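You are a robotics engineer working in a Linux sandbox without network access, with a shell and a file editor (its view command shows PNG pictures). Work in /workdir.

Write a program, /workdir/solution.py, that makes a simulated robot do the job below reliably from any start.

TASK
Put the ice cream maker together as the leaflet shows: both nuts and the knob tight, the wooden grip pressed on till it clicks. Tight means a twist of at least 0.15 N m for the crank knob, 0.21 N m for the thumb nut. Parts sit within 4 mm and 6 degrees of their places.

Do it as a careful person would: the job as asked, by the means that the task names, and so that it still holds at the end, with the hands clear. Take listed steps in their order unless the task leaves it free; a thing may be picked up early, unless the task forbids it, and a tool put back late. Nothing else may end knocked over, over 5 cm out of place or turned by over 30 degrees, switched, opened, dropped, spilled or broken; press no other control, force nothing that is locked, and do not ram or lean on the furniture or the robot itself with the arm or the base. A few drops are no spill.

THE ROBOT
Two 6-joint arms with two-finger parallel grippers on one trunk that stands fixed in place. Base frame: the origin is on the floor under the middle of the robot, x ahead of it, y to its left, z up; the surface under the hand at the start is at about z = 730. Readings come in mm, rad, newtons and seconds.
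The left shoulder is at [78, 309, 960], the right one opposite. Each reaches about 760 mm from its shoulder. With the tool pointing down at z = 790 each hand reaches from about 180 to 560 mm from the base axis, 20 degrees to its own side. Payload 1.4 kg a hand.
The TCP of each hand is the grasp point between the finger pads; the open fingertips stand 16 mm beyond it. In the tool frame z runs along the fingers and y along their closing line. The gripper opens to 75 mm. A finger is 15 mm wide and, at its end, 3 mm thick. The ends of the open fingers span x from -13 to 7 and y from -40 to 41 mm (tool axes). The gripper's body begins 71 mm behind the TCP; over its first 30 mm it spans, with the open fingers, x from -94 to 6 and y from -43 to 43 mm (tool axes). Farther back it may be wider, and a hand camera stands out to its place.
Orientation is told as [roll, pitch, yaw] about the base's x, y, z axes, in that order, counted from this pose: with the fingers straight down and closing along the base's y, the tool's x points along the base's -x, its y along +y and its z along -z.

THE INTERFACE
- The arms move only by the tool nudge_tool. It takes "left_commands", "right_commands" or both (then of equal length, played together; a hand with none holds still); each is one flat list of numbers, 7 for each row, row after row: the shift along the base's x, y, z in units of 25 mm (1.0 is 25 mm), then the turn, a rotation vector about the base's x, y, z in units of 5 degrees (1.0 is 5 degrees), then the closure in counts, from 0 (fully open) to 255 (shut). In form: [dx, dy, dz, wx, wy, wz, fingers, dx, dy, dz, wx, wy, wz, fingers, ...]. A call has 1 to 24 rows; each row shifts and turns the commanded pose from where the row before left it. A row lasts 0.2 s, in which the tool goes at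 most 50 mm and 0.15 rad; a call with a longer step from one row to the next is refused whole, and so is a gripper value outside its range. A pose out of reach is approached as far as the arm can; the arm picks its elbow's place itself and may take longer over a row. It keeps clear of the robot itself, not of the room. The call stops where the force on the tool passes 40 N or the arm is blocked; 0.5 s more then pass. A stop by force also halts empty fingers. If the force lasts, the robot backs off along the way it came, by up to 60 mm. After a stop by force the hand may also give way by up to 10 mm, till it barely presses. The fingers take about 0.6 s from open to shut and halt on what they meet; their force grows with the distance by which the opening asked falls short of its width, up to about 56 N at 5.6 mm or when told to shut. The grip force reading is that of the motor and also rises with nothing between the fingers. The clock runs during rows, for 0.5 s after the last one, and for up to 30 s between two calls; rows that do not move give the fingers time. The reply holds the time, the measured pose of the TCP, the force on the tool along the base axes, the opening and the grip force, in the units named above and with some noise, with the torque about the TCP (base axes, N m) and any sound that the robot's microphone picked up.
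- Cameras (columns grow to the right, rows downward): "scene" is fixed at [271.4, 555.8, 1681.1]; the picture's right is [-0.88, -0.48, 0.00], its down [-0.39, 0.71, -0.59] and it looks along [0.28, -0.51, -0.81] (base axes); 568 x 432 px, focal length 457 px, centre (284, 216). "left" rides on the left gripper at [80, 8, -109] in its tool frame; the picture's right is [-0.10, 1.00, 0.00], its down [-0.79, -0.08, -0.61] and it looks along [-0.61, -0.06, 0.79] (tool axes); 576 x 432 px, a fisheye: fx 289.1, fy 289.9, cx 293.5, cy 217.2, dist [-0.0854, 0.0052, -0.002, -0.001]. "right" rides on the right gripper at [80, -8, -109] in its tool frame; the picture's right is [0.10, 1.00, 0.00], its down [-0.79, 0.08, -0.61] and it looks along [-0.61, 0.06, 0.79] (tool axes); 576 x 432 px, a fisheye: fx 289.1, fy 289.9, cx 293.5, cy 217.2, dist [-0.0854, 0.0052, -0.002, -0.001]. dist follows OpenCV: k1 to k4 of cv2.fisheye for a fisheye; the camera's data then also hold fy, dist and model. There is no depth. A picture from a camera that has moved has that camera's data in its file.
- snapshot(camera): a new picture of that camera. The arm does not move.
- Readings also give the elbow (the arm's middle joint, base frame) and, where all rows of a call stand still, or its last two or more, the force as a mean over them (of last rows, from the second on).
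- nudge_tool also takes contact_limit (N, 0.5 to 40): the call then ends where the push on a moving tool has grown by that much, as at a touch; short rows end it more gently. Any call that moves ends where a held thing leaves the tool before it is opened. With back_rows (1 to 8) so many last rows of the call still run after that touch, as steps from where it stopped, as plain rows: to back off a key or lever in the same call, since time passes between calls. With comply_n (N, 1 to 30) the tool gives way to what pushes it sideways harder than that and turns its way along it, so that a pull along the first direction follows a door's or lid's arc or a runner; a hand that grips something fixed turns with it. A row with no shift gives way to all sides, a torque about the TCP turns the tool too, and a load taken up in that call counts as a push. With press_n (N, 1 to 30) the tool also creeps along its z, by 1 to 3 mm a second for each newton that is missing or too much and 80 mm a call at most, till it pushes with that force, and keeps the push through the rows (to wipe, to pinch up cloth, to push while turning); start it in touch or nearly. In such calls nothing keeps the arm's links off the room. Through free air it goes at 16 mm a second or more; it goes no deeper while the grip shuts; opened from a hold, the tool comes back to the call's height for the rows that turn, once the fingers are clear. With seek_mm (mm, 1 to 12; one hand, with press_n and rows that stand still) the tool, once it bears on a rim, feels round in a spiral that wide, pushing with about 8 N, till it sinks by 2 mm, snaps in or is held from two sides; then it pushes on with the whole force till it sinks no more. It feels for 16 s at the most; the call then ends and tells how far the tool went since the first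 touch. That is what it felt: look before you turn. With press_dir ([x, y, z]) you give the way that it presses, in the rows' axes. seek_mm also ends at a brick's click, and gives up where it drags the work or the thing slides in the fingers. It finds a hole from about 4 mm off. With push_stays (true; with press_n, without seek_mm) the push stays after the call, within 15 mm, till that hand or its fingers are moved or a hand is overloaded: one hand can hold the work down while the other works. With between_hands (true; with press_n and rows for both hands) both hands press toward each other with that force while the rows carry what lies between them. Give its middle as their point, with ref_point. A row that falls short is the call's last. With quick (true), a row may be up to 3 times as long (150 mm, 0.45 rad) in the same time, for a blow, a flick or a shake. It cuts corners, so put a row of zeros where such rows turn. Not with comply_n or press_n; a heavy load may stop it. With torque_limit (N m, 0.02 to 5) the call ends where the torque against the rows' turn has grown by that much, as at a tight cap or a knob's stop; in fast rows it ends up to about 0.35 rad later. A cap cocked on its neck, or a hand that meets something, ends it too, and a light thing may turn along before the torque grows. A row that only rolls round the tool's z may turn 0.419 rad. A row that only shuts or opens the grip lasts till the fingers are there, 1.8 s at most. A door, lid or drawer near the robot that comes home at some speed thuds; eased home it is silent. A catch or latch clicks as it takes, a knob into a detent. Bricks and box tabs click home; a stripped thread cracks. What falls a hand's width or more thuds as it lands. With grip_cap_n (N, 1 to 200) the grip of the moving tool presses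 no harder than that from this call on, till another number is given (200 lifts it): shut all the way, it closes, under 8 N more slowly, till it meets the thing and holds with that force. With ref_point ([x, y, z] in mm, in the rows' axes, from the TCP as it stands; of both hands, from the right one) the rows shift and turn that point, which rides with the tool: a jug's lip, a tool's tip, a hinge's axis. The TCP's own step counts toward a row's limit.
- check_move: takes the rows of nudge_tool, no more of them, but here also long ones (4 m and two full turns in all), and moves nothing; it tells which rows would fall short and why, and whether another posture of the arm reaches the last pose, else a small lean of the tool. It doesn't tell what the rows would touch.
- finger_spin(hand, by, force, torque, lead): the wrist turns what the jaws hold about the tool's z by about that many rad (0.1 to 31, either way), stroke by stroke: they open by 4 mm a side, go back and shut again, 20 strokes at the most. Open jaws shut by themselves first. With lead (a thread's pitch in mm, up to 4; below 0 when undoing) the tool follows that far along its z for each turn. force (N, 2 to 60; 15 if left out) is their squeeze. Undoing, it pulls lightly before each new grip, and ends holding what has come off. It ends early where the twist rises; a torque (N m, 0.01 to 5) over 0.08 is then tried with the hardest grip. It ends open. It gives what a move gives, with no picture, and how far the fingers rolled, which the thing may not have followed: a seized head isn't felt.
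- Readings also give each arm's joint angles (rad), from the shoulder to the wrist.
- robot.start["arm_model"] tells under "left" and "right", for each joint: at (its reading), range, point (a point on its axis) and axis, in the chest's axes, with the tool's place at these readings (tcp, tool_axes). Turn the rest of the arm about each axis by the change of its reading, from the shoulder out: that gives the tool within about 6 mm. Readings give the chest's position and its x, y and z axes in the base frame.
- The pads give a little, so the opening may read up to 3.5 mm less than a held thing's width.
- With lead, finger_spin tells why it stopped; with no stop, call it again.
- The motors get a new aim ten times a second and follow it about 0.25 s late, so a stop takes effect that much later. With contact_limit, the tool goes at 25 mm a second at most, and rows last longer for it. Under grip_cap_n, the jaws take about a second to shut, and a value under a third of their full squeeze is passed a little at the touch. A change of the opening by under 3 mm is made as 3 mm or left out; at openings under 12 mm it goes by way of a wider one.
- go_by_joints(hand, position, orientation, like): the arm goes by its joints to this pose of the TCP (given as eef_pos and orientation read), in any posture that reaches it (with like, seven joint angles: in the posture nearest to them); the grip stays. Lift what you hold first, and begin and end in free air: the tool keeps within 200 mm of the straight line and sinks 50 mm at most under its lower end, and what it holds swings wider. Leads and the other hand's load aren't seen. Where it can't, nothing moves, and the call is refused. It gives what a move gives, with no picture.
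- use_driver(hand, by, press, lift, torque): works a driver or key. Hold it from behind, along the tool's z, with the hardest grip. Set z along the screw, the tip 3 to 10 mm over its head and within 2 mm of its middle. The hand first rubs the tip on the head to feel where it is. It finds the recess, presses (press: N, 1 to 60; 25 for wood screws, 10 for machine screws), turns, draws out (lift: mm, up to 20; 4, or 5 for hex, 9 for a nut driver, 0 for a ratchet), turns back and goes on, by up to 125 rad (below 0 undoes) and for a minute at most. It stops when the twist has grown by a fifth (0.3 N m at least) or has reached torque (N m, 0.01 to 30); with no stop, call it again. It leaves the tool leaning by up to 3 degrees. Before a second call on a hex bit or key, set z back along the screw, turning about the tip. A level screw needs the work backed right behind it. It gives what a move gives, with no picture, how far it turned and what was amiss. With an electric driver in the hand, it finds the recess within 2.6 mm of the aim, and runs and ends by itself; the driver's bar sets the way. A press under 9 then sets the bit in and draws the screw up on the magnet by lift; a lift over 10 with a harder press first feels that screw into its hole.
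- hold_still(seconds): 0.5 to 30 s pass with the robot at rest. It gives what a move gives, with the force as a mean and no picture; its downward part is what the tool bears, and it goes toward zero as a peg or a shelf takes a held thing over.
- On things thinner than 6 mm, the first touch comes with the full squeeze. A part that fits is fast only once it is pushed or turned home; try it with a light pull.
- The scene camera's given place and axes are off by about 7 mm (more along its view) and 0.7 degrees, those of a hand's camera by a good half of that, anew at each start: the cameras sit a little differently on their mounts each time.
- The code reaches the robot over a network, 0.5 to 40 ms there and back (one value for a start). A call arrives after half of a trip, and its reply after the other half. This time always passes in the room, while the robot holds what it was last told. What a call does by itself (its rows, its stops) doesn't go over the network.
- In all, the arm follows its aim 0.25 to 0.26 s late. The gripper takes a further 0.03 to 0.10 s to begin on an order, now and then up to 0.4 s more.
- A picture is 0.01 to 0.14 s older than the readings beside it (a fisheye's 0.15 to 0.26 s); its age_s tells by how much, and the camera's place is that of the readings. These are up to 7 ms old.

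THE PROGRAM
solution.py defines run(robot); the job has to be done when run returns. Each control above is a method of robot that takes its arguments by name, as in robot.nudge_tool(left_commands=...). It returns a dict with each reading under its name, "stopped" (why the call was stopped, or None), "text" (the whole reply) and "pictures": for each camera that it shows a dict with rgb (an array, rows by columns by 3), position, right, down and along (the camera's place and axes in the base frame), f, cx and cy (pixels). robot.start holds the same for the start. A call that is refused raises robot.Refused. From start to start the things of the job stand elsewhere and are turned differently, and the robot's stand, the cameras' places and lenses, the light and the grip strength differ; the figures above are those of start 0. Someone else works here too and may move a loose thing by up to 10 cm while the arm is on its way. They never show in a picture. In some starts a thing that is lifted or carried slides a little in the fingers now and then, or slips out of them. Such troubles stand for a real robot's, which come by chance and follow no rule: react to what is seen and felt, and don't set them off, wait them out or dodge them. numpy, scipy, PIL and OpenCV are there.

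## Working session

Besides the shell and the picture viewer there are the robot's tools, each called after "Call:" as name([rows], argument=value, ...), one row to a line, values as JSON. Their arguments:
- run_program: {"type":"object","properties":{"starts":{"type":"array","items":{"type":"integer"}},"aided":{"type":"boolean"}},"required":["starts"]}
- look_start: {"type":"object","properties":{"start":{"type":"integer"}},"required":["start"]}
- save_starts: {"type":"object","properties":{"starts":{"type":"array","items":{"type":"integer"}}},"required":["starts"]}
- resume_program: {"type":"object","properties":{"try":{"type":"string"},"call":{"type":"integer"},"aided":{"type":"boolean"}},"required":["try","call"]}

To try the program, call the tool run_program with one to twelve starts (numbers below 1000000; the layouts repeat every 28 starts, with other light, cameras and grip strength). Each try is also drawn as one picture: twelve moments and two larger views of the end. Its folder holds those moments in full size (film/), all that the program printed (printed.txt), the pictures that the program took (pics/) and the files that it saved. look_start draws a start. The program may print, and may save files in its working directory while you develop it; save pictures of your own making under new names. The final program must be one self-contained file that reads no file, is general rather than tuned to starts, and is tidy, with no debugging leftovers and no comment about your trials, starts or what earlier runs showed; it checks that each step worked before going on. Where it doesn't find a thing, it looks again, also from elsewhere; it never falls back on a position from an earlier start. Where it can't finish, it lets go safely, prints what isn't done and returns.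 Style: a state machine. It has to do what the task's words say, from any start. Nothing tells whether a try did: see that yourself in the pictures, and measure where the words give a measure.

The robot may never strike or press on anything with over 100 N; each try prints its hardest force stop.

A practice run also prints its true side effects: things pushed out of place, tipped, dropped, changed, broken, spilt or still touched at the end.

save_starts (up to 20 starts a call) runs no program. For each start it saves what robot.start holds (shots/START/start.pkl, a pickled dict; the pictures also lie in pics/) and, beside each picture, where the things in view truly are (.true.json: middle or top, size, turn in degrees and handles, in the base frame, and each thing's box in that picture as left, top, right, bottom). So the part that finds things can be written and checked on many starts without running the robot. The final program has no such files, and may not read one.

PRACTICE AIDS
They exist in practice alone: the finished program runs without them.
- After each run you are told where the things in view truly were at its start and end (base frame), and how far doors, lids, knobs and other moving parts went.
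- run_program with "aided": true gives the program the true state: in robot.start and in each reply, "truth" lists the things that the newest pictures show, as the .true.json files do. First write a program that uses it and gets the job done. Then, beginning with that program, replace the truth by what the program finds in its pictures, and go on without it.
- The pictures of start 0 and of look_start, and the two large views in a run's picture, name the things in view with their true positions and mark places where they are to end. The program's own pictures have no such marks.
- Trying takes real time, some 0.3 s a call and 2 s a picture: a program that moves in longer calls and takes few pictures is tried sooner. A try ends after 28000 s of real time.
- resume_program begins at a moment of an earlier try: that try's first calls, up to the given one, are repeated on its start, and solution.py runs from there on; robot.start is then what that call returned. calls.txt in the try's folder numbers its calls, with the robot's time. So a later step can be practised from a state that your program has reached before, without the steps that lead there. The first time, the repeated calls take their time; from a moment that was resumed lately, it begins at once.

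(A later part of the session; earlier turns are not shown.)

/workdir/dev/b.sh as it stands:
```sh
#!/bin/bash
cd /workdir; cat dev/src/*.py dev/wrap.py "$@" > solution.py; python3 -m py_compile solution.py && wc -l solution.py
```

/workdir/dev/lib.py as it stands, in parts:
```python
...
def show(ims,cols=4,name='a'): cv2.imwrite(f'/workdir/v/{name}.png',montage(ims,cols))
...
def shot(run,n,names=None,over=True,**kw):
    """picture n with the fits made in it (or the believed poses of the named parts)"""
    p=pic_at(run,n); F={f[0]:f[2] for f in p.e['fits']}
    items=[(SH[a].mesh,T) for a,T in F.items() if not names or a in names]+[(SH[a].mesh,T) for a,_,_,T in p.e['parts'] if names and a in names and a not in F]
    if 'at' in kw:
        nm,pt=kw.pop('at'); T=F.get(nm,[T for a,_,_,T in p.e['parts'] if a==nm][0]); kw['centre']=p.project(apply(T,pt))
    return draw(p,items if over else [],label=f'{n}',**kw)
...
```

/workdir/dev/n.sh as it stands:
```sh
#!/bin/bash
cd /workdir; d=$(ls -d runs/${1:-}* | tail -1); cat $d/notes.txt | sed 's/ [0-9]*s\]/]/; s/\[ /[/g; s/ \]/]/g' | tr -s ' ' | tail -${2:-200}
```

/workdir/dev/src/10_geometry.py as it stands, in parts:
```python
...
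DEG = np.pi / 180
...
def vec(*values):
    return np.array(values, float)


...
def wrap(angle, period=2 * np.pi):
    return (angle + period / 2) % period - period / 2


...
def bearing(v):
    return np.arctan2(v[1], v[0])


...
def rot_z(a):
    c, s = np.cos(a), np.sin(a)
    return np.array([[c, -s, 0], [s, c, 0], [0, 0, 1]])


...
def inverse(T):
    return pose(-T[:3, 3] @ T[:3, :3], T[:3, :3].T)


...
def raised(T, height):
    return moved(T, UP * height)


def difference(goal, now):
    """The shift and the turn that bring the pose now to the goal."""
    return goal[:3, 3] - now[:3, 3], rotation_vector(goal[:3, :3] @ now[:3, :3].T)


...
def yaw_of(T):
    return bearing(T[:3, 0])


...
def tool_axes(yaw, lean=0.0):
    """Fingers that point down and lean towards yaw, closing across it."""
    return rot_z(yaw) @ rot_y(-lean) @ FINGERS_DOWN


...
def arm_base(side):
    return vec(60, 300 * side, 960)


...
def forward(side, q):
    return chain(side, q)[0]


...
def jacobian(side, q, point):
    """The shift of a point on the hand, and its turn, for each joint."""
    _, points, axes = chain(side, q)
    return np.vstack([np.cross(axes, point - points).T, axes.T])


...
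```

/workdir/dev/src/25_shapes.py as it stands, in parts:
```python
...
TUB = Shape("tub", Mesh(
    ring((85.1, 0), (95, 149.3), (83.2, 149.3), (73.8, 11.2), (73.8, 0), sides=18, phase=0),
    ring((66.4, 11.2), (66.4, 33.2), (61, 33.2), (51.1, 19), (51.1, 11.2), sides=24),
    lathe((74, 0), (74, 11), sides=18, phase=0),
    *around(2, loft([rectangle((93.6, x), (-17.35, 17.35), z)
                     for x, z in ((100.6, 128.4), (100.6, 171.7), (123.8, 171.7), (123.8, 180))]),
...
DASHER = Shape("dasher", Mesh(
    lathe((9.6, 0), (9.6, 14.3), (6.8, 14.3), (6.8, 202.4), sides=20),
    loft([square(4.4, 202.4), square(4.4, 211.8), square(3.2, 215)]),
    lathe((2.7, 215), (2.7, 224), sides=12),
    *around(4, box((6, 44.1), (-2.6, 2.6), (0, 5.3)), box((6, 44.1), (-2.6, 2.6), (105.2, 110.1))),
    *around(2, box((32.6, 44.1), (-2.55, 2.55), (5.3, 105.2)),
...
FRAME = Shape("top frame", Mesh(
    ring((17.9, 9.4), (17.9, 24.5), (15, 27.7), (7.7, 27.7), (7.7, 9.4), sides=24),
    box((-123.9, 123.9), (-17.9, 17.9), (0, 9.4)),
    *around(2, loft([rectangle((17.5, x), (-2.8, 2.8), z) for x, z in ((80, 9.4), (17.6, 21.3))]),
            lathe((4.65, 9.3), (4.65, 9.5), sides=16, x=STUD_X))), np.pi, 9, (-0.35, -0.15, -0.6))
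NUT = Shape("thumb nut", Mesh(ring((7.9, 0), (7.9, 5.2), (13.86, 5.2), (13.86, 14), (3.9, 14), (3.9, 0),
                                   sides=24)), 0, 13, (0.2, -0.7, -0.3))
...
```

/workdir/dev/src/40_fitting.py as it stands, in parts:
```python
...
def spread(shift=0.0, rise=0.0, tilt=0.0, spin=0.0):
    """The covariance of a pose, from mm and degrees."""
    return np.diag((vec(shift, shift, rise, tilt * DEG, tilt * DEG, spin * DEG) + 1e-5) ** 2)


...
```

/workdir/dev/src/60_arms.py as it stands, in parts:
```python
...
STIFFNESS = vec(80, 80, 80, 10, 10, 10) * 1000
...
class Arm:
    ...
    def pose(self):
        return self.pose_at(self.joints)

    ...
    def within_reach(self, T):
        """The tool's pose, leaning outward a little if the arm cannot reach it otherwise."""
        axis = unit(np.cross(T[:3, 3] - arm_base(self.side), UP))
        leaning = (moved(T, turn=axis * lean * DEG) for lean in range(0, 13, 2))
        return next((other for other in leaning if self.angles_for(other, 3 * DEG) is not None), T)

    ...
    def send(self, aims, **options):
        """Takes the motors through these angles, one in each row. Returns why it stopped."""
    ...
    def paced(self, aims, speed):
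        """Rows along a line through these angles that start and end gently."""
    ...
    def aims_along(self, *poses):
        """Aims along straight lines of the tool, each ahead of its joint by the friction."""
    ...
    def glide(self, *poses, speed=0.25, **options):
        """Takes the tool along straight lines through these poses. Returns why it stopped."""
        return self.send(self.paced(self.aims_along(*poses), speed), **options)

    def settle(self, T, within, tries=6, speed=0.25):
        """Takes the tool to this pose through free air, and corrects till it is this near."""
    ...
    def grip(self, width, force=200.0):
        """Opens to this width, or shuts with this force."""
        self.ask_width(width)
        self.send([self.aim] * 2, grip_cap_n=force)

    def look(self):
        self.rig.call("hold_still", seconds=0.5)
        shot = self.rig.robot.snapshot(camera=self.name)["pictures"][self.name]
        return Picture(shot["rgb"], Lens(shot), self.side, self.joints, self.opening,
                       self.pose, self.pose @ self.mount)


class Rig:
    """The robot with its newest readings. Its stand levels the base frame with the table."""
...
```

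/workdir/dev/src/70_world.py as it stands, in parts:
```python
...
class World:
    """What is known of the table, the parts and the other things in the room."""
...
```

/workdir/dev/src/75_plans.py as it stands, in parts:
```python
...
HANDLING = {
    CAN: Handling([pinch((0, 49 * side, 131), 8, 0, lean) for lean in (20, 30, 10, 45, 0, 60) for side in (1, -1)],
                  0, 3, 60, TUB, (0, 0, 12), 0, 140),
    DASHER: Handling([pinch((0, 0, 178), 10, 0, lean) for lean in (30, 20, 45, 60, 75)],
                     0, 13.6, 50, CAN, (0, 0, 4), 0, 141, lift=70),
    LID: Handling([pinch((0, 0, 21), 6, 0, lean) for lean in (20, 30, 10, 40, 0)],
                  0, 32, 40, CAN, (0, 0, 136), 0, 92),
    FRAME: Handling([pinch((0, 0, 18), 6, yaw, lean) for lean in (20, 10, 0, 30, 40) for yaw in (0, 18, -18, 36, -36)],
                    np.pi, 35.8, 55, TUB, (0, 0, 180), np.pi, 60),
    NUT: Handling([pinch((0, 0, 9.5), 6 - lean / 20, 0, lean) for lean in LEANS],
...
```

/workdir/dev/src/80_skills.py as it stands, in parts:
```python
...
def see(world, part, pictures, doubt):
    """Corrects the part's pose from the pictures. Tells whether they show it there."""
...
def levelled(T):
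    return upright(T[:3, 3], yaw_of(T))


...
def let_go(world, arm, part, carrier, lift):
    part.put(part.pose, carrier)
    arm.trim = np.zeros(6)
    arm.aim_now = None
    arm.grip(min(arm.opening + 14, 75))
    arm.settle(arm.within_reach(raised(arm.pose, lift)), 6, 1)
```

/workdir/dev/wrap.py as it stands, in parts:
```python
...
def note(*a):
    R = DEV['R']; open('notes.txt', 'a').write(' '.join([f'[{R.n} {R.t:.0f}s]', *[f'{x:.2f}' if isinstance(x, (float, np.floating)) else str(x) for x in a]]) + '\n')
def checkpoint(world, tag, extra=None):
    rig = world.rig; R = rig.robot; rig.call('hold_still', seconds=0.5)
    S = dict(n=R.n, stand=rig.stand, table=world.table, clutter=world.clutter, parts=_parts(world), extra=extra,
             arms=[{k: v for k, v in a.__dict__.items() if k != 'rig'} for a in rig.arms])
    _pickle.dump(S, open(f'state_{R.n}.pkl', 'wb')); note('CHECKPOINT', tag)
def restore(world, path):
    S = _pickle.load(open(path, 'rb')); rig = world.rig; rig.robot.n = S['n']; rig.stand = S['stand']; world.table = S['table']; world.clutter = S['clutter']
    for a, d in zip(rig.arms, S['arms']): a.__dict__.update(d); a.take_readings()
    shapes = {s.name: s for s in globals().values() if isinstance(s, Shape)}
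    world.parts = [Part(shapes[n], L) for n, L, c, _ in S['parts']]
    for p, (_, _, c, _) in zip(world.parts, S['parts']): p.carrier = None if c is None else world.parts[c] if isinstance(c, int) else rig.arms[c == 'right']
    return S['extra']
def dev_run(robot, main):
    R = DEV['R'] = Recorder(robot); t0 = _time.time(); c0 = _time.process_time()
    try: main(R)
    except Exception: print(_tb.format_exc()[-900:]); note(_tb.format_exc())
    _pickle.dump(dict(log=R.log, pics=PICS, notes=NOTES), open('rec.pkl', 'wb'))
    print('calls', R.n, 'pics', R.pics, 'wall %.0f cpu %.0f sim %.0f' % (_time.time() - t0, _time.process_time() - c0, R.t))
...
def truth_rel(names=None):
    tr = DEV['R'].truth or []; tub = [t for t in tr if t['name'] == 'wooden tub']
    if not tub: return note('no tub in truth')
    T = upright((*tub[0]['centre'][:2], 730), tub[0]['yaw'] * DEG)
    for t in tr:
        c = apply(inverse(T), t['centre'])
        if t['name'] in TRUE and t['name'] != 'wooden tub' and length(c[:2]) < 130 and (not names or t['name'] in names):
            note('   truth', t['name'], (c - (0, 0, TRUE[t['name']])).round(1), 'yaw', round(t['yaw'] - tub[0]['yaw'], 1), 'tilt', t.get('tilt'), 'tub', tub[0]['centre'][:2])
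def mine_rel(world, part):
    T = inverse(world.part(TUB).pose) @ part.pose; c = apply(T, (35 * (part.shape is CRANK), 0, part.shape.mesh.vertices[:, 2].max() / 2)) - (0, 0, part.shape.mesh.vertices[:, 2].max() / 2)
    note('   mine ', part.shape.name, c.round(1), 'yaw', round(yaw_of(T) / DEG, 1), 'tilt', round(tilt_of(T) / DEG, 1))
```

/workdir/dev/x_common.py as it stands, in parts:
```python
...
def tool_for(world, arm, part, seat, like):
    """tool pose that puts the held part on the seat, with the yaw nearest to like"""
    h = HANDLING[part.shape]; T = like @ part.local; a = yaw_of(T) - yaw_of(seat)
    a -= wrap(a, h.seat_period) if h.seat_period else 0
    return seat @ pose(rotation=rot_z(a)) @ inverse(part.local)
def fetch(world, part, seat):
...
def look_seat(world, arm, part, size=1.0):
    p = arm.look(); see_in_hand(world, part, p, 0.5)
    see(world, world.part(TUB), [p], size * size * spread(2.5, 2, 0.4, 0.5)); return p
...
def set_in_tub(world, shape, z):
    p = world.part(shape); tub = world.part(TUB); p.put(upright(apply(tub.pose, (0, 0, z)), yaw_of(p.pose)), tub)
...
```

```bash
/workdir/dev/n.sh
```

```text
[139] plan lid left 1.41 lean 40.00
[142] see lid 0.75 435 [-1.2 1.5 3.4] [-0.1 0.1 -0.]
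[146] opening 31.00 off [-0.41 1.07 0.14]
[148] see lid held 0.67 405 [-0.5 0.1 0.1] [-0.2 0.1 -0.2]
[152] see lid held 0.71 404 [0. -0. 0.] [0.1 0. -0.]
[159] see lid held 0.69 404 [0.1 0.1 -0.] [0. -0.1 -0.]
[159] see tub 0.70 204 [0.6 -0.4 -0.4] [-0.1 -0. -0.]
[159] see dasher 0.49 185 [-0. -0.3 0.1] [0.3 0.5 1.1]
[159] mine lid [ 1.3 1. 264.4] yaw -132.90 tilt 0.40
[159] mine dasher [-0.9 -1.1 16.1] yaw 62.10 tilt 0.60
[159] truth dasher [1.1 2. 16.] yaw 62.00 tilt 0 tub [386.0, 239.0]
[159] truth can lid [-2. -0.9 264.] yaw 41.00 tilt 0 tub [386.0, 239.0]
[162] see lid held 0.72 404 [0. 0. -0.] [-0. -0. 0.]
[162] see tub 0.72 206 [-0.3 -1.1 -0.1] [0.1 -0. -0.2]
[162] see dasher 0.49 186 [-0. -0.3 0.1] [-0. -0.1 0.1]
[162] mine lid [-1.7 -2.3 248.2] yaw -133.10 tilt 0.30
[162] mine dasher [-1.1 -0.8 16.1] yaw 62.20 tilt 0.50
[162] truth dasher [1.1 2. 16.] yaw 62.00 tilt 0 tub [386.0, 239.0]
[162] truth can lid [ 1.1 3. 248.] yaw 40.00 tilt 0 tub [386.0, 239.0]
[163] CHECKPOINT lid hover
[164] 80 off [1.1 2.3 80.6] [-0.1 -0.1 0.3] F [1. -0. -0.] w 30.70 []
[165] 70 off [-0.2 1. 70.2] [0.1 0.2 0.1] F [-0. 0. -0.] w 30.70 []
[166] 60 off [0.3 0.2 60.4] [-0. 0.1 0.1] F [0. -0. 0.] w 30.70 []
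[167] 45 off [0.3 -0.1 45.7] [0.4 0.1 0.1] F [-1. -0. 0.] w 30.70 []
[168] 25 off [-0.3 0.8 24.9] [0.3 0.2 0.2] F [-0. -0. 1.] w 30.70 []
[170] see lid held 0.67 381 [-0.3 -0. 0.1] [0.1 0. -0.]
[170] see tub 0.63 223 [0.1 0.9 -0.1] [-0. 0.1 0.1]
[170] mine lid [-1.7 -0.4 173.1] yaw -132.90 tilt 0.60
[170] truth cream can [0. 1. 11.5] yaw 240.00 tilt 0 tub [386.0, 239.0]
[170] truth dasher [1.1 2. 16.] yaw 62.00 tilt 0 tub [386.0, 239.0]
[170] truth can lid [ 1. 1. 173.] yaw 41.00 tilt 0 tub [386.0, 239.0]
[175] 10 off [-0.3 -0.5 9.1] [0. 0.1 -0.1] F [-0. -1. 0.] w 30.70 []
[176] 6 off [-0.3 -0.4 5.5] [-0. -0.1 -0.1] F [0. 0. 0.] w 30.70 []
[177] 2 off [-0.3 0.2 1.3] [0. 0.1 0.] F [-0. -1. 0.] w 30.70 []
[178] -2 off [1.2 0.9 1.2] [-0. -0.2 0.2] F [-0. -0. 4.] w 30.70 []
[179] -6 off [1.6 -0.2 0.7] [0.1 -0.5 0.1] F [-4. 1. 10.] w 30.70 []
[181] see lid held 0.66 380 [-0.2 -0.1 0.] [-0.1 0.7 0.]
[181] see tub 0.65 242 [-0.1 0.8 0.] [0.1 0. 0.1]
[181] mine lid [-1.7 -1.5 149.] yaw -133.20 tilt 0.20
[181] truth cream can [0. 1. 12.5] yaw 240.00 tilt 0 tub [386.0, 239.0]
[181] truth dasher [1.1 2. 16.] yaw 62.00 tilt 0 tub [386.0, 239.0]
[181] truth can lid [ 1.1 2. 149.] yaw 41.00 tilt 0 tub [386.0, 239.0]
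[185] see tub 0.71 203 [-0.2 -0.1 0.3] [-0.1 -0.1 -0.1]
[185] see lid 0.74 279 [0.4 0.8 0.5] [-0.1 -0.2 0.]
[185] mine lid [-0.9 -1.8 149.5] yaw -133.20 tilt 0.10
[185] truth cream can [0. 1. 11.5] yaw 240.00 tilt 0 tub [386.0, 239.0]
[185] truth dasher [1.1 2. 16.] yaw 62.00 tilt 0 tub [386.0, 239.0]
[185] truth can lid [ 0.1 2. 149.] yaw 41.00 tilt 0 tub [386.0, 239.0]
[186] CHECKPOINT lid
[186] plan top frame left 2.02 lean 40.00
[189] see top frame 0.80 531 [-1.9 -0.3 2.3] [-0.1 0. -0.2]
[195] opening 35.30 off [-4.12 -0.75 -0.71]
[197] see top frame held 0.67 507 [1. -0.6 0.2] [0.2 -0.5 4.9]
[201] see top frame held 0.70 503 [0.3 -0.5 -0.] [-1.2 -0.7 0.2]
[207] see top frame held 0.65 503 [-0.1 0.4 0.1] [0. -0.1 -0.]
[207] see tub 0.72 109 [0.2 -0.5 0.3] [0.1 0.1 0.1]
[207] see dasher 0.49 59 [0. 0. -0.] [-0.5 -0.3 0.3]
[207] mine top frame [ 2. 1.2 263.6] yaw 0.00 tilt 0.20
[207] mine dasher [-0.1 -0.3 16.1] yaw 62.50 tilt 0.30
[207] truth dasher [1.1 2. 16.] yaw 62.00 tilt 0 tub [386.0, 239.0]
[207] truth top frame [-2. -0.9 263.] yaw 180.00 tilt 0 tub [386.0, 239.0]
[211] see top frame held 0.65 504 [-0. 0.1 0.] [-0. -0. -0.]
[211] see tub 0.72 103 [0.4 0.4 -0.2] [0. -0.1 0.]
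[211] see dasher 0.50 37 [0. 0. 0.] [-0.1 0. 0.4]
[211] mine top frame [-0.5 -0.1 248.8] yaw -0.10 tilt 0.10
[211] mine dasher [0. -0.4 16.1] yaw 62.90 tilt 0.30
[211] truth dasher [1.1 2. 16.] yaw 62.00 tilt 0 tub [386.0, 239.0]
[211] truth top frame [ 0. -0. 248.] yaw 180.00 tilt 0 tub [386.0, 239.0]
[212] CHECKPOINT frame hover
[213] 50 off [-0.1 0.7 50.5] [0. 0.1 0.1] F [-1. -0. -3.] w 35.30 []
[214] 42 off [-0.4 -0.3 44.3] [0. 0.1 -0.1] F [-0. 0. -2.] w 35.30 []
[215] 34 off [0.2 -1.1 35.9] [0. -0. -0.2] F [0. 1. -2.] w 35.30 []
[216] 27 off [0.3 -0.2 28.8] [-0. 0.1 0.1] F [-1. -1. -2.] w 35.30 []
[218] see top frame held 0.60 497 [-0.1 0.1 0.1] [-0.1 0.1 -0.]
[218] see tub 0.72 94 [-0.3 0.2 -0.4] [-0. 0. 0.1]
[218] mine top frame [-0.8 -0.2 209.1] yaw -0.00 tilt 0.30
[218] truth top frame [ 1. -0. 209.] yaw 180.00 tilt 0 tub [386.0, 239.0]
[220] off [0.5 0.4 25.2] [-0.1 0. 0.3] F [1. 0. -3.] w 35.30 []
[221] CHECKPOINT frame over studs
[222] 19 off [0.3 -0.4 20.4] [-0.1 -0.1 0.1] F [-0. 0. -2.] w 35.30 []
[223] 15 off [0.1 0.2 15.7] [-0.2 -0.1 0.2] F [-0. -0. -2.] w 35.30 []
[224] 8 off [0.2 -1. 7.6] [-0.2 -0. 0.] F [-1. -0. -2.] w 35.30 []
[225] 2 off [0.7 -0. 1.9] [-0.1 -0.2 -0.] F [0. -0. -1.] w 35.30 []
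[226] -3 off [0.7 -0.3 1.6] [-0. -0.3 -0.1] F [-1. 1. 3.] w 35.30 []
[228] see top frame held 0.59 474 [-0.3 0.3 0.1] [0. 0.3 -0.1]
[228] see tub 0.66 120 [0.4 -0.3 0.] [0.1 -0. -0.2]
[228] mine top frame [ 0.6 -0.2 181.7] yaw -0.00 tilt 0.10
[228] truth cream can [0. 1. 11.5] yaw 240.00 tilt 0 tub [386.0, 239.0]
[228] truth dasher [1.1 2. 16.] yaw 62.00 tilt 0 tub [386.0, 239.0]
[228] truth can lid [ 0.1 2. 149.] yaw 41.00 tilt 0 tub [386.0, 239.0]
[228] truth top frame [ 0. 1. 181.] yaw 180.00 tilt 0 tub [386.0, 239.0]
[229] CHECKPOINT frame down
```

```bash
cd /workdir/dev; sed -i 's/CAN, (0, 0, 136), 0, 92/CAN, (0, 0, 137), 0, 91/; s/(0, 0, 180), np.pi, 60/(0, 0, 181), np.pi, 59/' src/75_plans.py
cat >> x_common.py <<'E'
def roll_path(T, axis_point, a0, a1, dz=0.0, step=0.13):
    n = int(abs(a1 - a0) / step) + 1; C = pose(axis_point)
    return [raised(C @ pose(rotation=rot_z(a0 + (a1 - a0) * k / n)) @ inverse(C) @ T, dz * k / n) for k in range(1, n + 1)]
def sounds(arm):
    return [l for l in arm.rig.readings['text'].split('\n') if l.split(':')[0] not in arm.rig.readings and 'joints allow' not in l]
def state(arm, T, tag=''):
    s, t = difference(arm.pose, T); note(tag, 'off', s.round(1), (t / DEG).round(1), 'F', arm.force.round(0), 'Tz', arm.torque[2], 'lag6 %.2f' % ((arm.aim - arm.motors)[5] / DEG), 'w', arm.opening, *sounds(arm))
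def nut_truth():
    for t in DEV['R'].truth:
        if t['name'] == 'thumb nut' and t['centre'][2] > 800: note('   truth nut', t['centre'], t['yaw'], t.get('tilt'))
E
cat > x2.py <<'E'
def main(robot):
    world = DEV['world'] = World(Rig(robot)); restore(world, '/workdir/runs/020_start1/state_229.pkl'); set_in_tub(world, DASHER, 16)
    arm = world.rig.arms[0]; part = world.part(FRAME); tub = world.part(TUB)
    let_go(world, arm, part, tub, 80)
    p = arm.look(); see(world, tub, [p], spread(2, 2, 0.3, 0.5)); see(world, part, [p], spread(0.7, 1, 0.3, 0.3)); mine_rel(world, part); truth_rel(['top frame'])
    checkpoint(world, 'frame')
    part = world.parts[6]; h = HANDLING[NUT]; stud = lambda: levelled(tub.pose @ pose((-108, 0, 190.4)))
    arm, drop = fetch(world, part, stud())
    for z in (h.travel + 25, h.travel + 12):
        arm.settle(arm.within_reach(raised(tool_for(world, arm, part, stud(), drop), z)), 1.5, 3)
        p = look_seat(world, arm, part); mine_rel(world, part); truth_rel(['thumb nut'])
    T = tool_for(world, arm, part, stud(), drop); arm.settle(raised(T, 13.5), 0.6, 8); state(arm, T)
    checkpoint(world, 'nut over stud', drop)
    for z in (10, 7, 4, 0):
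        arm.glide(raised(T, z)); state(arm, T, z)
    look_seat(world, arm, part); mine_rel(world, part); truth_rel(['thumb nut']); note('q', arm.joints / DEG)
    checkpoint(world, 'nut on stud', drop)
def run(robot): dev_run(robot, main)
E
./b.sh dev/x_common.py dev/x2.py
```

```text
1475 solution.py
```

Call:
resume_program(try="020_start1", call=229, aided=true)

```text
start 1: the program ran to its end; ended at 336 s after 40 calls; force stops 0; side effects: ice nut2 is still touched; picture: runs/021_start1/film.png
truly, at the start (base frame, mm): wooden tub middle [386.0, 239.0, 830.0], turned -88.0 degrees; cream can middle [428.0, 446.0, 802.0], turned 165.0 degrees; dasher middle [706.0, 438.0, 842.0], turned -7.0 degrees; can lid middle [394.0, 655.0, 744.0], turned -6.0 degrees; top frame middle [541.0, -122.0, 744.0], turned 87.0 degrees; white bushing middle [368.0, -225.0, 734.0], turned -146.0 degrees; crank middle [403.0, -30.0, 748.0], turned 123.0 degrees; thumb nut middle [631.0, 299.0, 737.0], turned 93.0 degrees; thumb nut middle [330.0, -37.0, 737.0], turned -127.0 degrees; crank knob middle [331.0, -170.0, 739.0], turned -72.0 degrees; wooden grip middle [474.0, -43.0, 742.0], turned -89.0 degrees
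truly, at the end (base frame, mm): wooden tub middle [386.0, 239.0, 830.0], turned -88.0 degrees; cream can middle [387.0, 239.0, 814.0], turned 152.0 degrees; dasher middle [388.0, 238.0, 858.0], turned -26.0 degrees; can lid middle [388.0, 239.0, 893.0], turned -47.0 degrees; top frame middle [387.0, 239.0, 925.0], turned 92.0 degrees; white bushing middle [368.0, -225.0, 734.0], turned -146.0 degrees; crank middle [403.0, -30.0, 748.0], turned 123.0 degrees; thumb nut middle [631.0, 299.0, 737.0], turned 93.0 degrees; thumb nut middle [388.0, 132.0, 938.0], turned -114.0 degrees; crank knob middle [331.0, -170.0, 739.0], turned -72.0 degrees; wooden grip middle [474.0, -43.0, 742.0], turned -89.0 degrees
calls 269 pics 7 wall 68 cpu 2 sim 336
```

```bash
/workdir/dev/n.sh
```

```text
[233] see tub 0.77 106 [-1.2 -0.7 -0.] [0. 0. -0.1]
[233] see top frame 0.74 422 [0.6 -0.7 -0.2] [0.2 0.1 0.2]
[233] mine top frame [-0.2 -0.9 181.5] yaw 0.20 tilt 0.20
[233] truth top frame [ 0. 1. 181.] yaw 180.00 tilt 0 tub [386.0, 239.0]
[234] CHECKPOINT frame
[234] plan thumb nut left 2.60 lean 0.00
[237] see thumb nut 0.73 104 [-2. 0.8 1.6] [-0. -0. 0.]
[240] opening 26.70 off [-0.28 -0.61 1.79]
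[242] see thumb nut held 0.62 111 [-0.1 1. 1.1] [-0.7 -0.4 -0.]
[245] see thumb nut held 0.63 108 [-0.1 0.1 0.1] [0. 0. 0.]
[249] see thumb nut held 0.59 108 [0.1 -0. -0.1] [0. 0.1 -0.]
[249] see tub 0.76 179 [0.7 1. -0.5] [-0.1 0. 0.]
[249] mine thumb nut [-110.5 0.4 229.1] yaw -75.20 tilt 4.20
[249] truth thumb nut [110.1 0.2 229.] yaw -26.00 tilt 4 tub [386.0, 239.0]
[253] see thumb nut held 0.59 108 [-0. -0. -0.] [-0. 0.1 -0.]
[253] see tub 0.73 180 [0.5 -0.6 -0.2] [0. -0.1 -0.7]
[253] mine thumb nut [-108.5 -2.6 213.3] yaw -74.40 tilt 1.70
[253] truth thumb nut [108.1 1.2 213.] yaw -26.00 tilt 1 tub [386.0, 239.0]
[261] off [-1.2 0.5 11.7] [0.2 0.2 -0.] F [2. -0. 0.] Tz 0.00 lag6 -0.14 w 26.40
[262] CHECKPOINT nut over stud
[263] 10 off [-1.1 0.1 10.9] [0.2 0.2 -0.2] F [1. -1. 0.] Tz -0.05 lag6 0.00 w 26.40
[264] 7 off [-0.3 1. 10.6] [0. 0.2 0.1] F [1. -2. 4.] Tz 0.01 lag6 -0.03 w 26.40
[265] 4 off [-0.9 0.2 10.9] [-0.2 -0.1 0.] F [2. -1. 3.] Tz 0.00 lag6 -0.13 w 26.40
[266] 0 off [-0.9 0.8 10.2] [-0.3 -0.2 0.1] F [2. -2. 9.] Tz -0.01 lag6 -0.18 w 26.40
[268] see thumb nut held 0.66 108 [0. -0.1 0.1] [-0.1 -0. -0.]
[268] see tub 0.77 174 [-0.4 -0.3 -0.6] [-0.1 0.2 0.8]
[268] mine thumb nut [-107.2 2.6 201.2] yaw -75.10 tilt 0.30
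[268] truth thumb nut [107. -1.7 201.] yaw -26.00 tilt 0 tub [386.0, 239.0]
[268] q [29.72 35.64 67.4 78.48 89.29 -14.41]
[269] CHECKPOINT nut on stud
```

```bash
cd /workdir/dev; cat > t.py <<'E'
from lib import *
ims=[shot('021',n,size=450,at=('tub',(-108,0,200)),half=75,over=o) for o in (1,0) for n in (249,253,268)]
ims.insert(3,shot('021',253,size=450,centre=vec(288,216),half=250)); ims.append(shot('021',242,size=450,half=50))
show(ims,4)
E
python3 t.py
```

```text
(no output)
```

View /workdir/v/a.png

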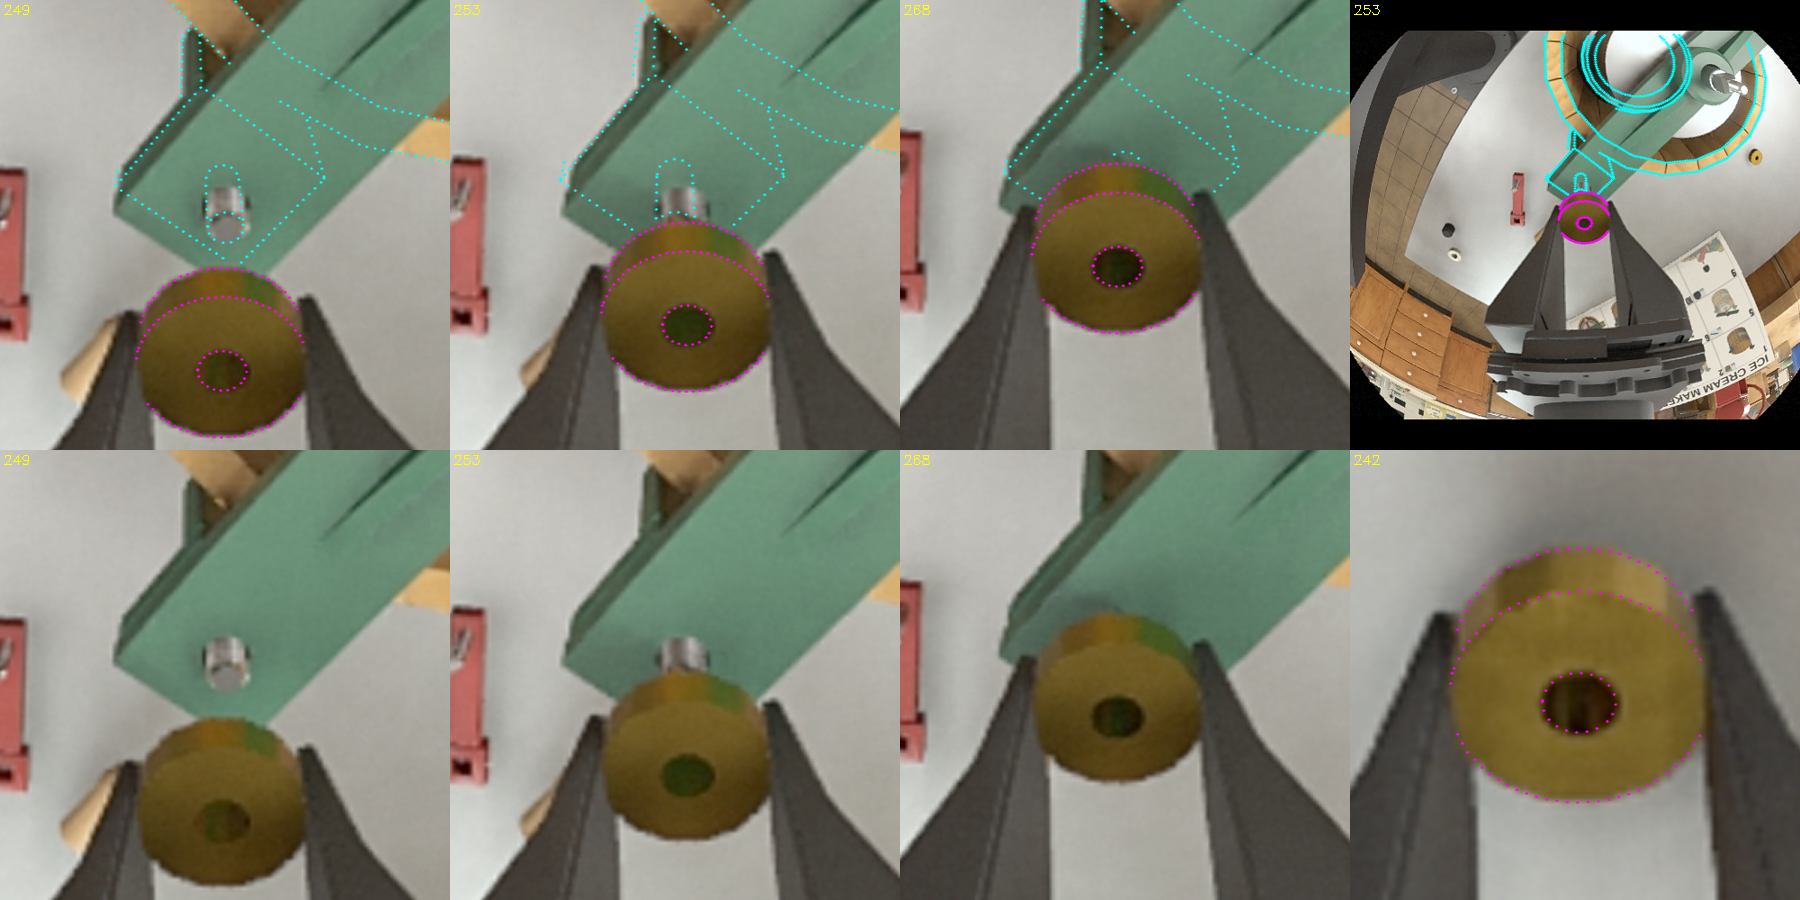

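```bash
cd /workdir/dev; cat > x2.py <<'E'
def push_along(arm, poses, force, speed=1.0, **kw):
    aims = arm.aims_along(*poses)
    for k, q in enumerate(aims):
        aims[k] = q + jacobian(arm.side, q, forward(arm.side, q)[:3, 3])[:3].T @ vec(0, 0, -force) / STIFFNESS
    return arm.send(arm.paced(aims, speed), **kw)
def main(robot):
    world = DEV['world'] = World(Rig(robot)); drop = restore(world, '/workdir/runs/021_start1/state_269.pkl')
    arm = world.rig.arms[0]; part = world.parts[6]; tub = world.part(TUB); C = part.pose[:3, 3]; T0 = arm.pose
    az = bearing(C - arm_base(1)); at = lambda a, z: pose((C[0], C[1], z), tool_axes(az + a * DEG))
    now = wrap(yaw_of(T0) + np.pi - az) / DEG; z = T0[2, 3]; note('roll', now)
    for k in range(5):
        for a0, a1 in ((now, (now - 95) / 2), ((now - 95) / 2, -95)):
            push_along(arm, [at(a, z) for a in np.linspace(a0, a1, 12)[1:]], 3); state(arm, at(a1, T0[2, 3]), f'stroke {k}'); z = arm.pose[2, 3]
        arm.glide(at(-95, z)); arm.look(); nut_truth()
        arm.grip(38); arm.glide(*[at(a, z) for a in np.linspace(-95, 95, 20)[1:]], speed=1); state(arm, at(95, z), 'back'); now = 95
        arm.look(); nut_truth(); arm.grip(0, 30)
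def run(robot): dev_run(robot, main)
E
./b.sh dev/x_common.py dev/x2.py
```

```text
1474 solution.py
```

Call:
resume_program(try="021_start1", call=269, aided=true)

```text
start 1: the program ran to its end; ended at 443 s after 57 calls; force stops 0; side effects: ice tub is still touched; picture: runs/022_start1/film.png
truly, at the start (base frame, mm): wooden tub middle [386.0, 239.0, 830.0], turned -88.0 degrees; cream can middle [428.0, 446.0, 802.0], turned 165.0 degrees; dasher middle [706.0, 438.0, 842.0], turned -7.0 degrees; can lid middle [394.0, 655.0, 744.0], turned -6.0 degrees; top frame middle [541.0, -122.0, 744.0], turned 87.0 degrees; white bushing middle [368.0, -225.0, 734.0], turned -146.0 degrees; crank middle [403.0, -30.0, 748.0], turned 123.0 degrees; thumb nut middle [631.0, 299.0, 737.0], turned 93.0 degrees; thumb nut middle [330.0, -37.0, 737.0], turned -127.0 degrees; crank knob middle [331.0, -170.0, 739.0], turned -72.0 degrees; wooden grip middle [474.0, -43.0, 742.0], turned -89.0 degrees
truly, at the end (base frame, mm): wooden tub middle [378.0, 239.0, 830.0], turned -90.0 degrees; cream can middle [379.0, 238.0, 814.0], turned 149.0 degrees; can lid middle [380.0, 238.0, 893.0], turned -50.0 degrees; top frame middle [379.0, 238.0, 925.0], turned 90.0 degrees; white bushing middle [368.0, -225.0, 734.0], turned -146.0 degrees; crank middle [403.0, -30.0, 748.0], turned 123.0 degrees; thumb nut middle [631.0, 299.0, 737.0], turned 93.0 degrees; thumb nut middle [269.0, 193.0, 737.0], turned 56.0 degrees; crank knob middle [331.0, -170.0, 739.0], turned -72.0 degrees; wooden grip middle [474.0, -43.0, 742.0], turned -89.0 degrees
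calls 326 pics 10 wall 180 cpu 1 sim 443
```

```bash
/workdir/dev/n.sh
```

```text
[269] roll -15.41
[270] stroke 0 off [1.3 2.3 0.4] [-0.1 -0.3 0.2] F [-1. 1. 2.] Tz 0.05 lag6 -0.31 w 26.40
[271] stroke 0 off [3. 2. 0.6] [-0.3 -0.4 0.6] F [1. -1. 2.] Tz 0.00 lag6 -0.61 w 26.40
[274] truth nut [391.0, 134.0, 938.0] 166.00 0
[277] back off [-1.7 -1.3 3.1] [-0.3 0.4 -0.7] F [2. -2. 0.] Tz -0.04 lag6 0.63 w 38.40
[281] stroke 1 off [2.6 5.7 -3.2] [0.9 -0. 0.3] F [0. 1. -0.] Tz 0.04 lag6 -0.14 w 0.00
[282] stroke 1 off [9.1 -0.2 -5.2] [-0.8 -1.6 0.3] F [3. -1. 1.] Tz 0.05 lag6 -0.20 w 0.00
[288] back off [-1.3 0.2 2.2] [0.1 0.1 -0.4] F [4. -2. -0.] Tz 0.01 lag6 0.39 w 38.10
[292] stroke 2 off [-5.8 -1.2 -4.7] [-0.5 1.5 1.] F [-2. 1. 0.] Tz 0.06 lag6 -1.26 w 7.10
[293] stroke 2 off [0.7 -2.5 -9.2] [-0.3 0.5 76.3] F [0. -1. -1.] Tz 0.01 lag6 0.00 w 0.00
[300] back off [-1.1 0.6 2.] [0.1 -0.2 -0.4] F [2. -1. 1.] Tz -0.02 lag6 0.38 w 38.10
[304] stroke 3 off [-3.3 -2.7 -8.1] [-0.7 0.7 0.1] F [0. -1. 2.] Tz 0.01 lag6 -0.61 w 6.80
[305] stroke 3 off [1.7 -1.7 -9.] [-0.7 0.6 76.3] F [1. -1. -0.] Tz 0.02 lag6 0.00 w 0.00
[312] back off [0.4 1.1 2.7] [0.1 -0.2 -0.4] F [2. -1. 1.] Tz -0.02 lag6 0.63 w 38.10
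[316] stroke 4 off [1. 0.9 -9.3] [-0.2 0.3 23.8] F [1. -1. 2.] Tz 0.05 lag6 0.00 w 0.00
[317] stroke 4 off [0.4 2.8 -9.3] [-0.1 0.3 0.5] F [1. -1. 1.] Tz 0.01 lag6 -0.45 w 0.00
[323] back off [-1.3 0.2 2.7] [0.2 -0.2 -0.3] F [3. -1. 1.] Tz -0.02 lag6 0.23 w 38.10
```

```bash
cd /workdir; ls; ls dev dev/src runs; wc -l dev/src/*.py dev/*.py; cat dev/b.sh dev/n.sh
```

```text
__pycache__
dev
pics
runs
shots
solution.py
start0
v
dev:
b.sh
base0.py
camlib.py
design.py
e1.py
e2.py
e3.py
e4.py
e5.py
fit1.py
fit2.py
g_all.py
g_finger.py
k0.py
kin.py
lib.py
mont.py
n.sh
sfm.py
src
t.py
t2.py
wrap.py
x1.py
x2.py
x_common.py
x_survey.py

dev/src:
10_geometry.py
20_meshes.py
25_shapes.py
30_pictures.py
40_fitting.py
50_calibration.py
55_finding.py
60_arms.py
70_world.py
75_plans.py
80_skills.py

runs:
002_start1
004_start4
005_start4
006_start4
007_start1
007_start10
007_start25
007_start5
008_start2
009_start2
009_start5
010_start2
010_start5
012_start0
012_start14
012_start4
012_start9
013_start1
014_start1
015_start1
016_start1
017_start1
018_start1
019_start1
020_start1
021_start1
022_start1
   213 dev/src/10_geometry.py
   102 dev/src/20_meshes.py
    77 dev/src/25_shapes.py
   109 dev/src/30_pictures.py
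   113 dev/src/40_fitting.py
   121 dev/src/50_calibration.py
    91 dev/src/55_finding.py
   163 dev/src/60_arms.py
   187 dev/src/70_world.py
   108 dev/src/75_plans.py
    61 dev/src/80_skills.py
    70 dev/base0.py
    20 dev/camlib.py
    45 dev/design.py
    25 dev/e1.py
    29 dev/e2.py
    50 dev/e3.py
    38 dev/e4.py
    20 dev/e5.py
    48 dev/fit1.py
    39 dev/fit2.py
    24 dev/g_all.py
    33 dev/g_finger.py
    15 dev/k0.py
    32 dev/kin.py
   150 dev/lib.py
    16 dev/mont.py
    86 dev/sfm.py
     4 dev/t.py
    22 dev/t2.py
    72 dev/wrap.py
     3 dev/x1.py
    17 dev/x2.py
    40 dev/x_common.py
    16 dev/x_survey.py
  2259 total
#!/bin/bash
cd /workdir; cat dev/src/*.py dev/wrap.py "$@" > solution.py; python3 -m py_compile solution.py && wc -l solution.py
#!/bin/bash
cd /workdir; d=$(ls -d runs/${1:-}* | tail -1); cat $d/notes.txt | sed 's/ [0-9]*s\]/]/; s/\[ /[/g; s/ \]/]/g' | tr -s ' ' | tail -${2:-200}
```

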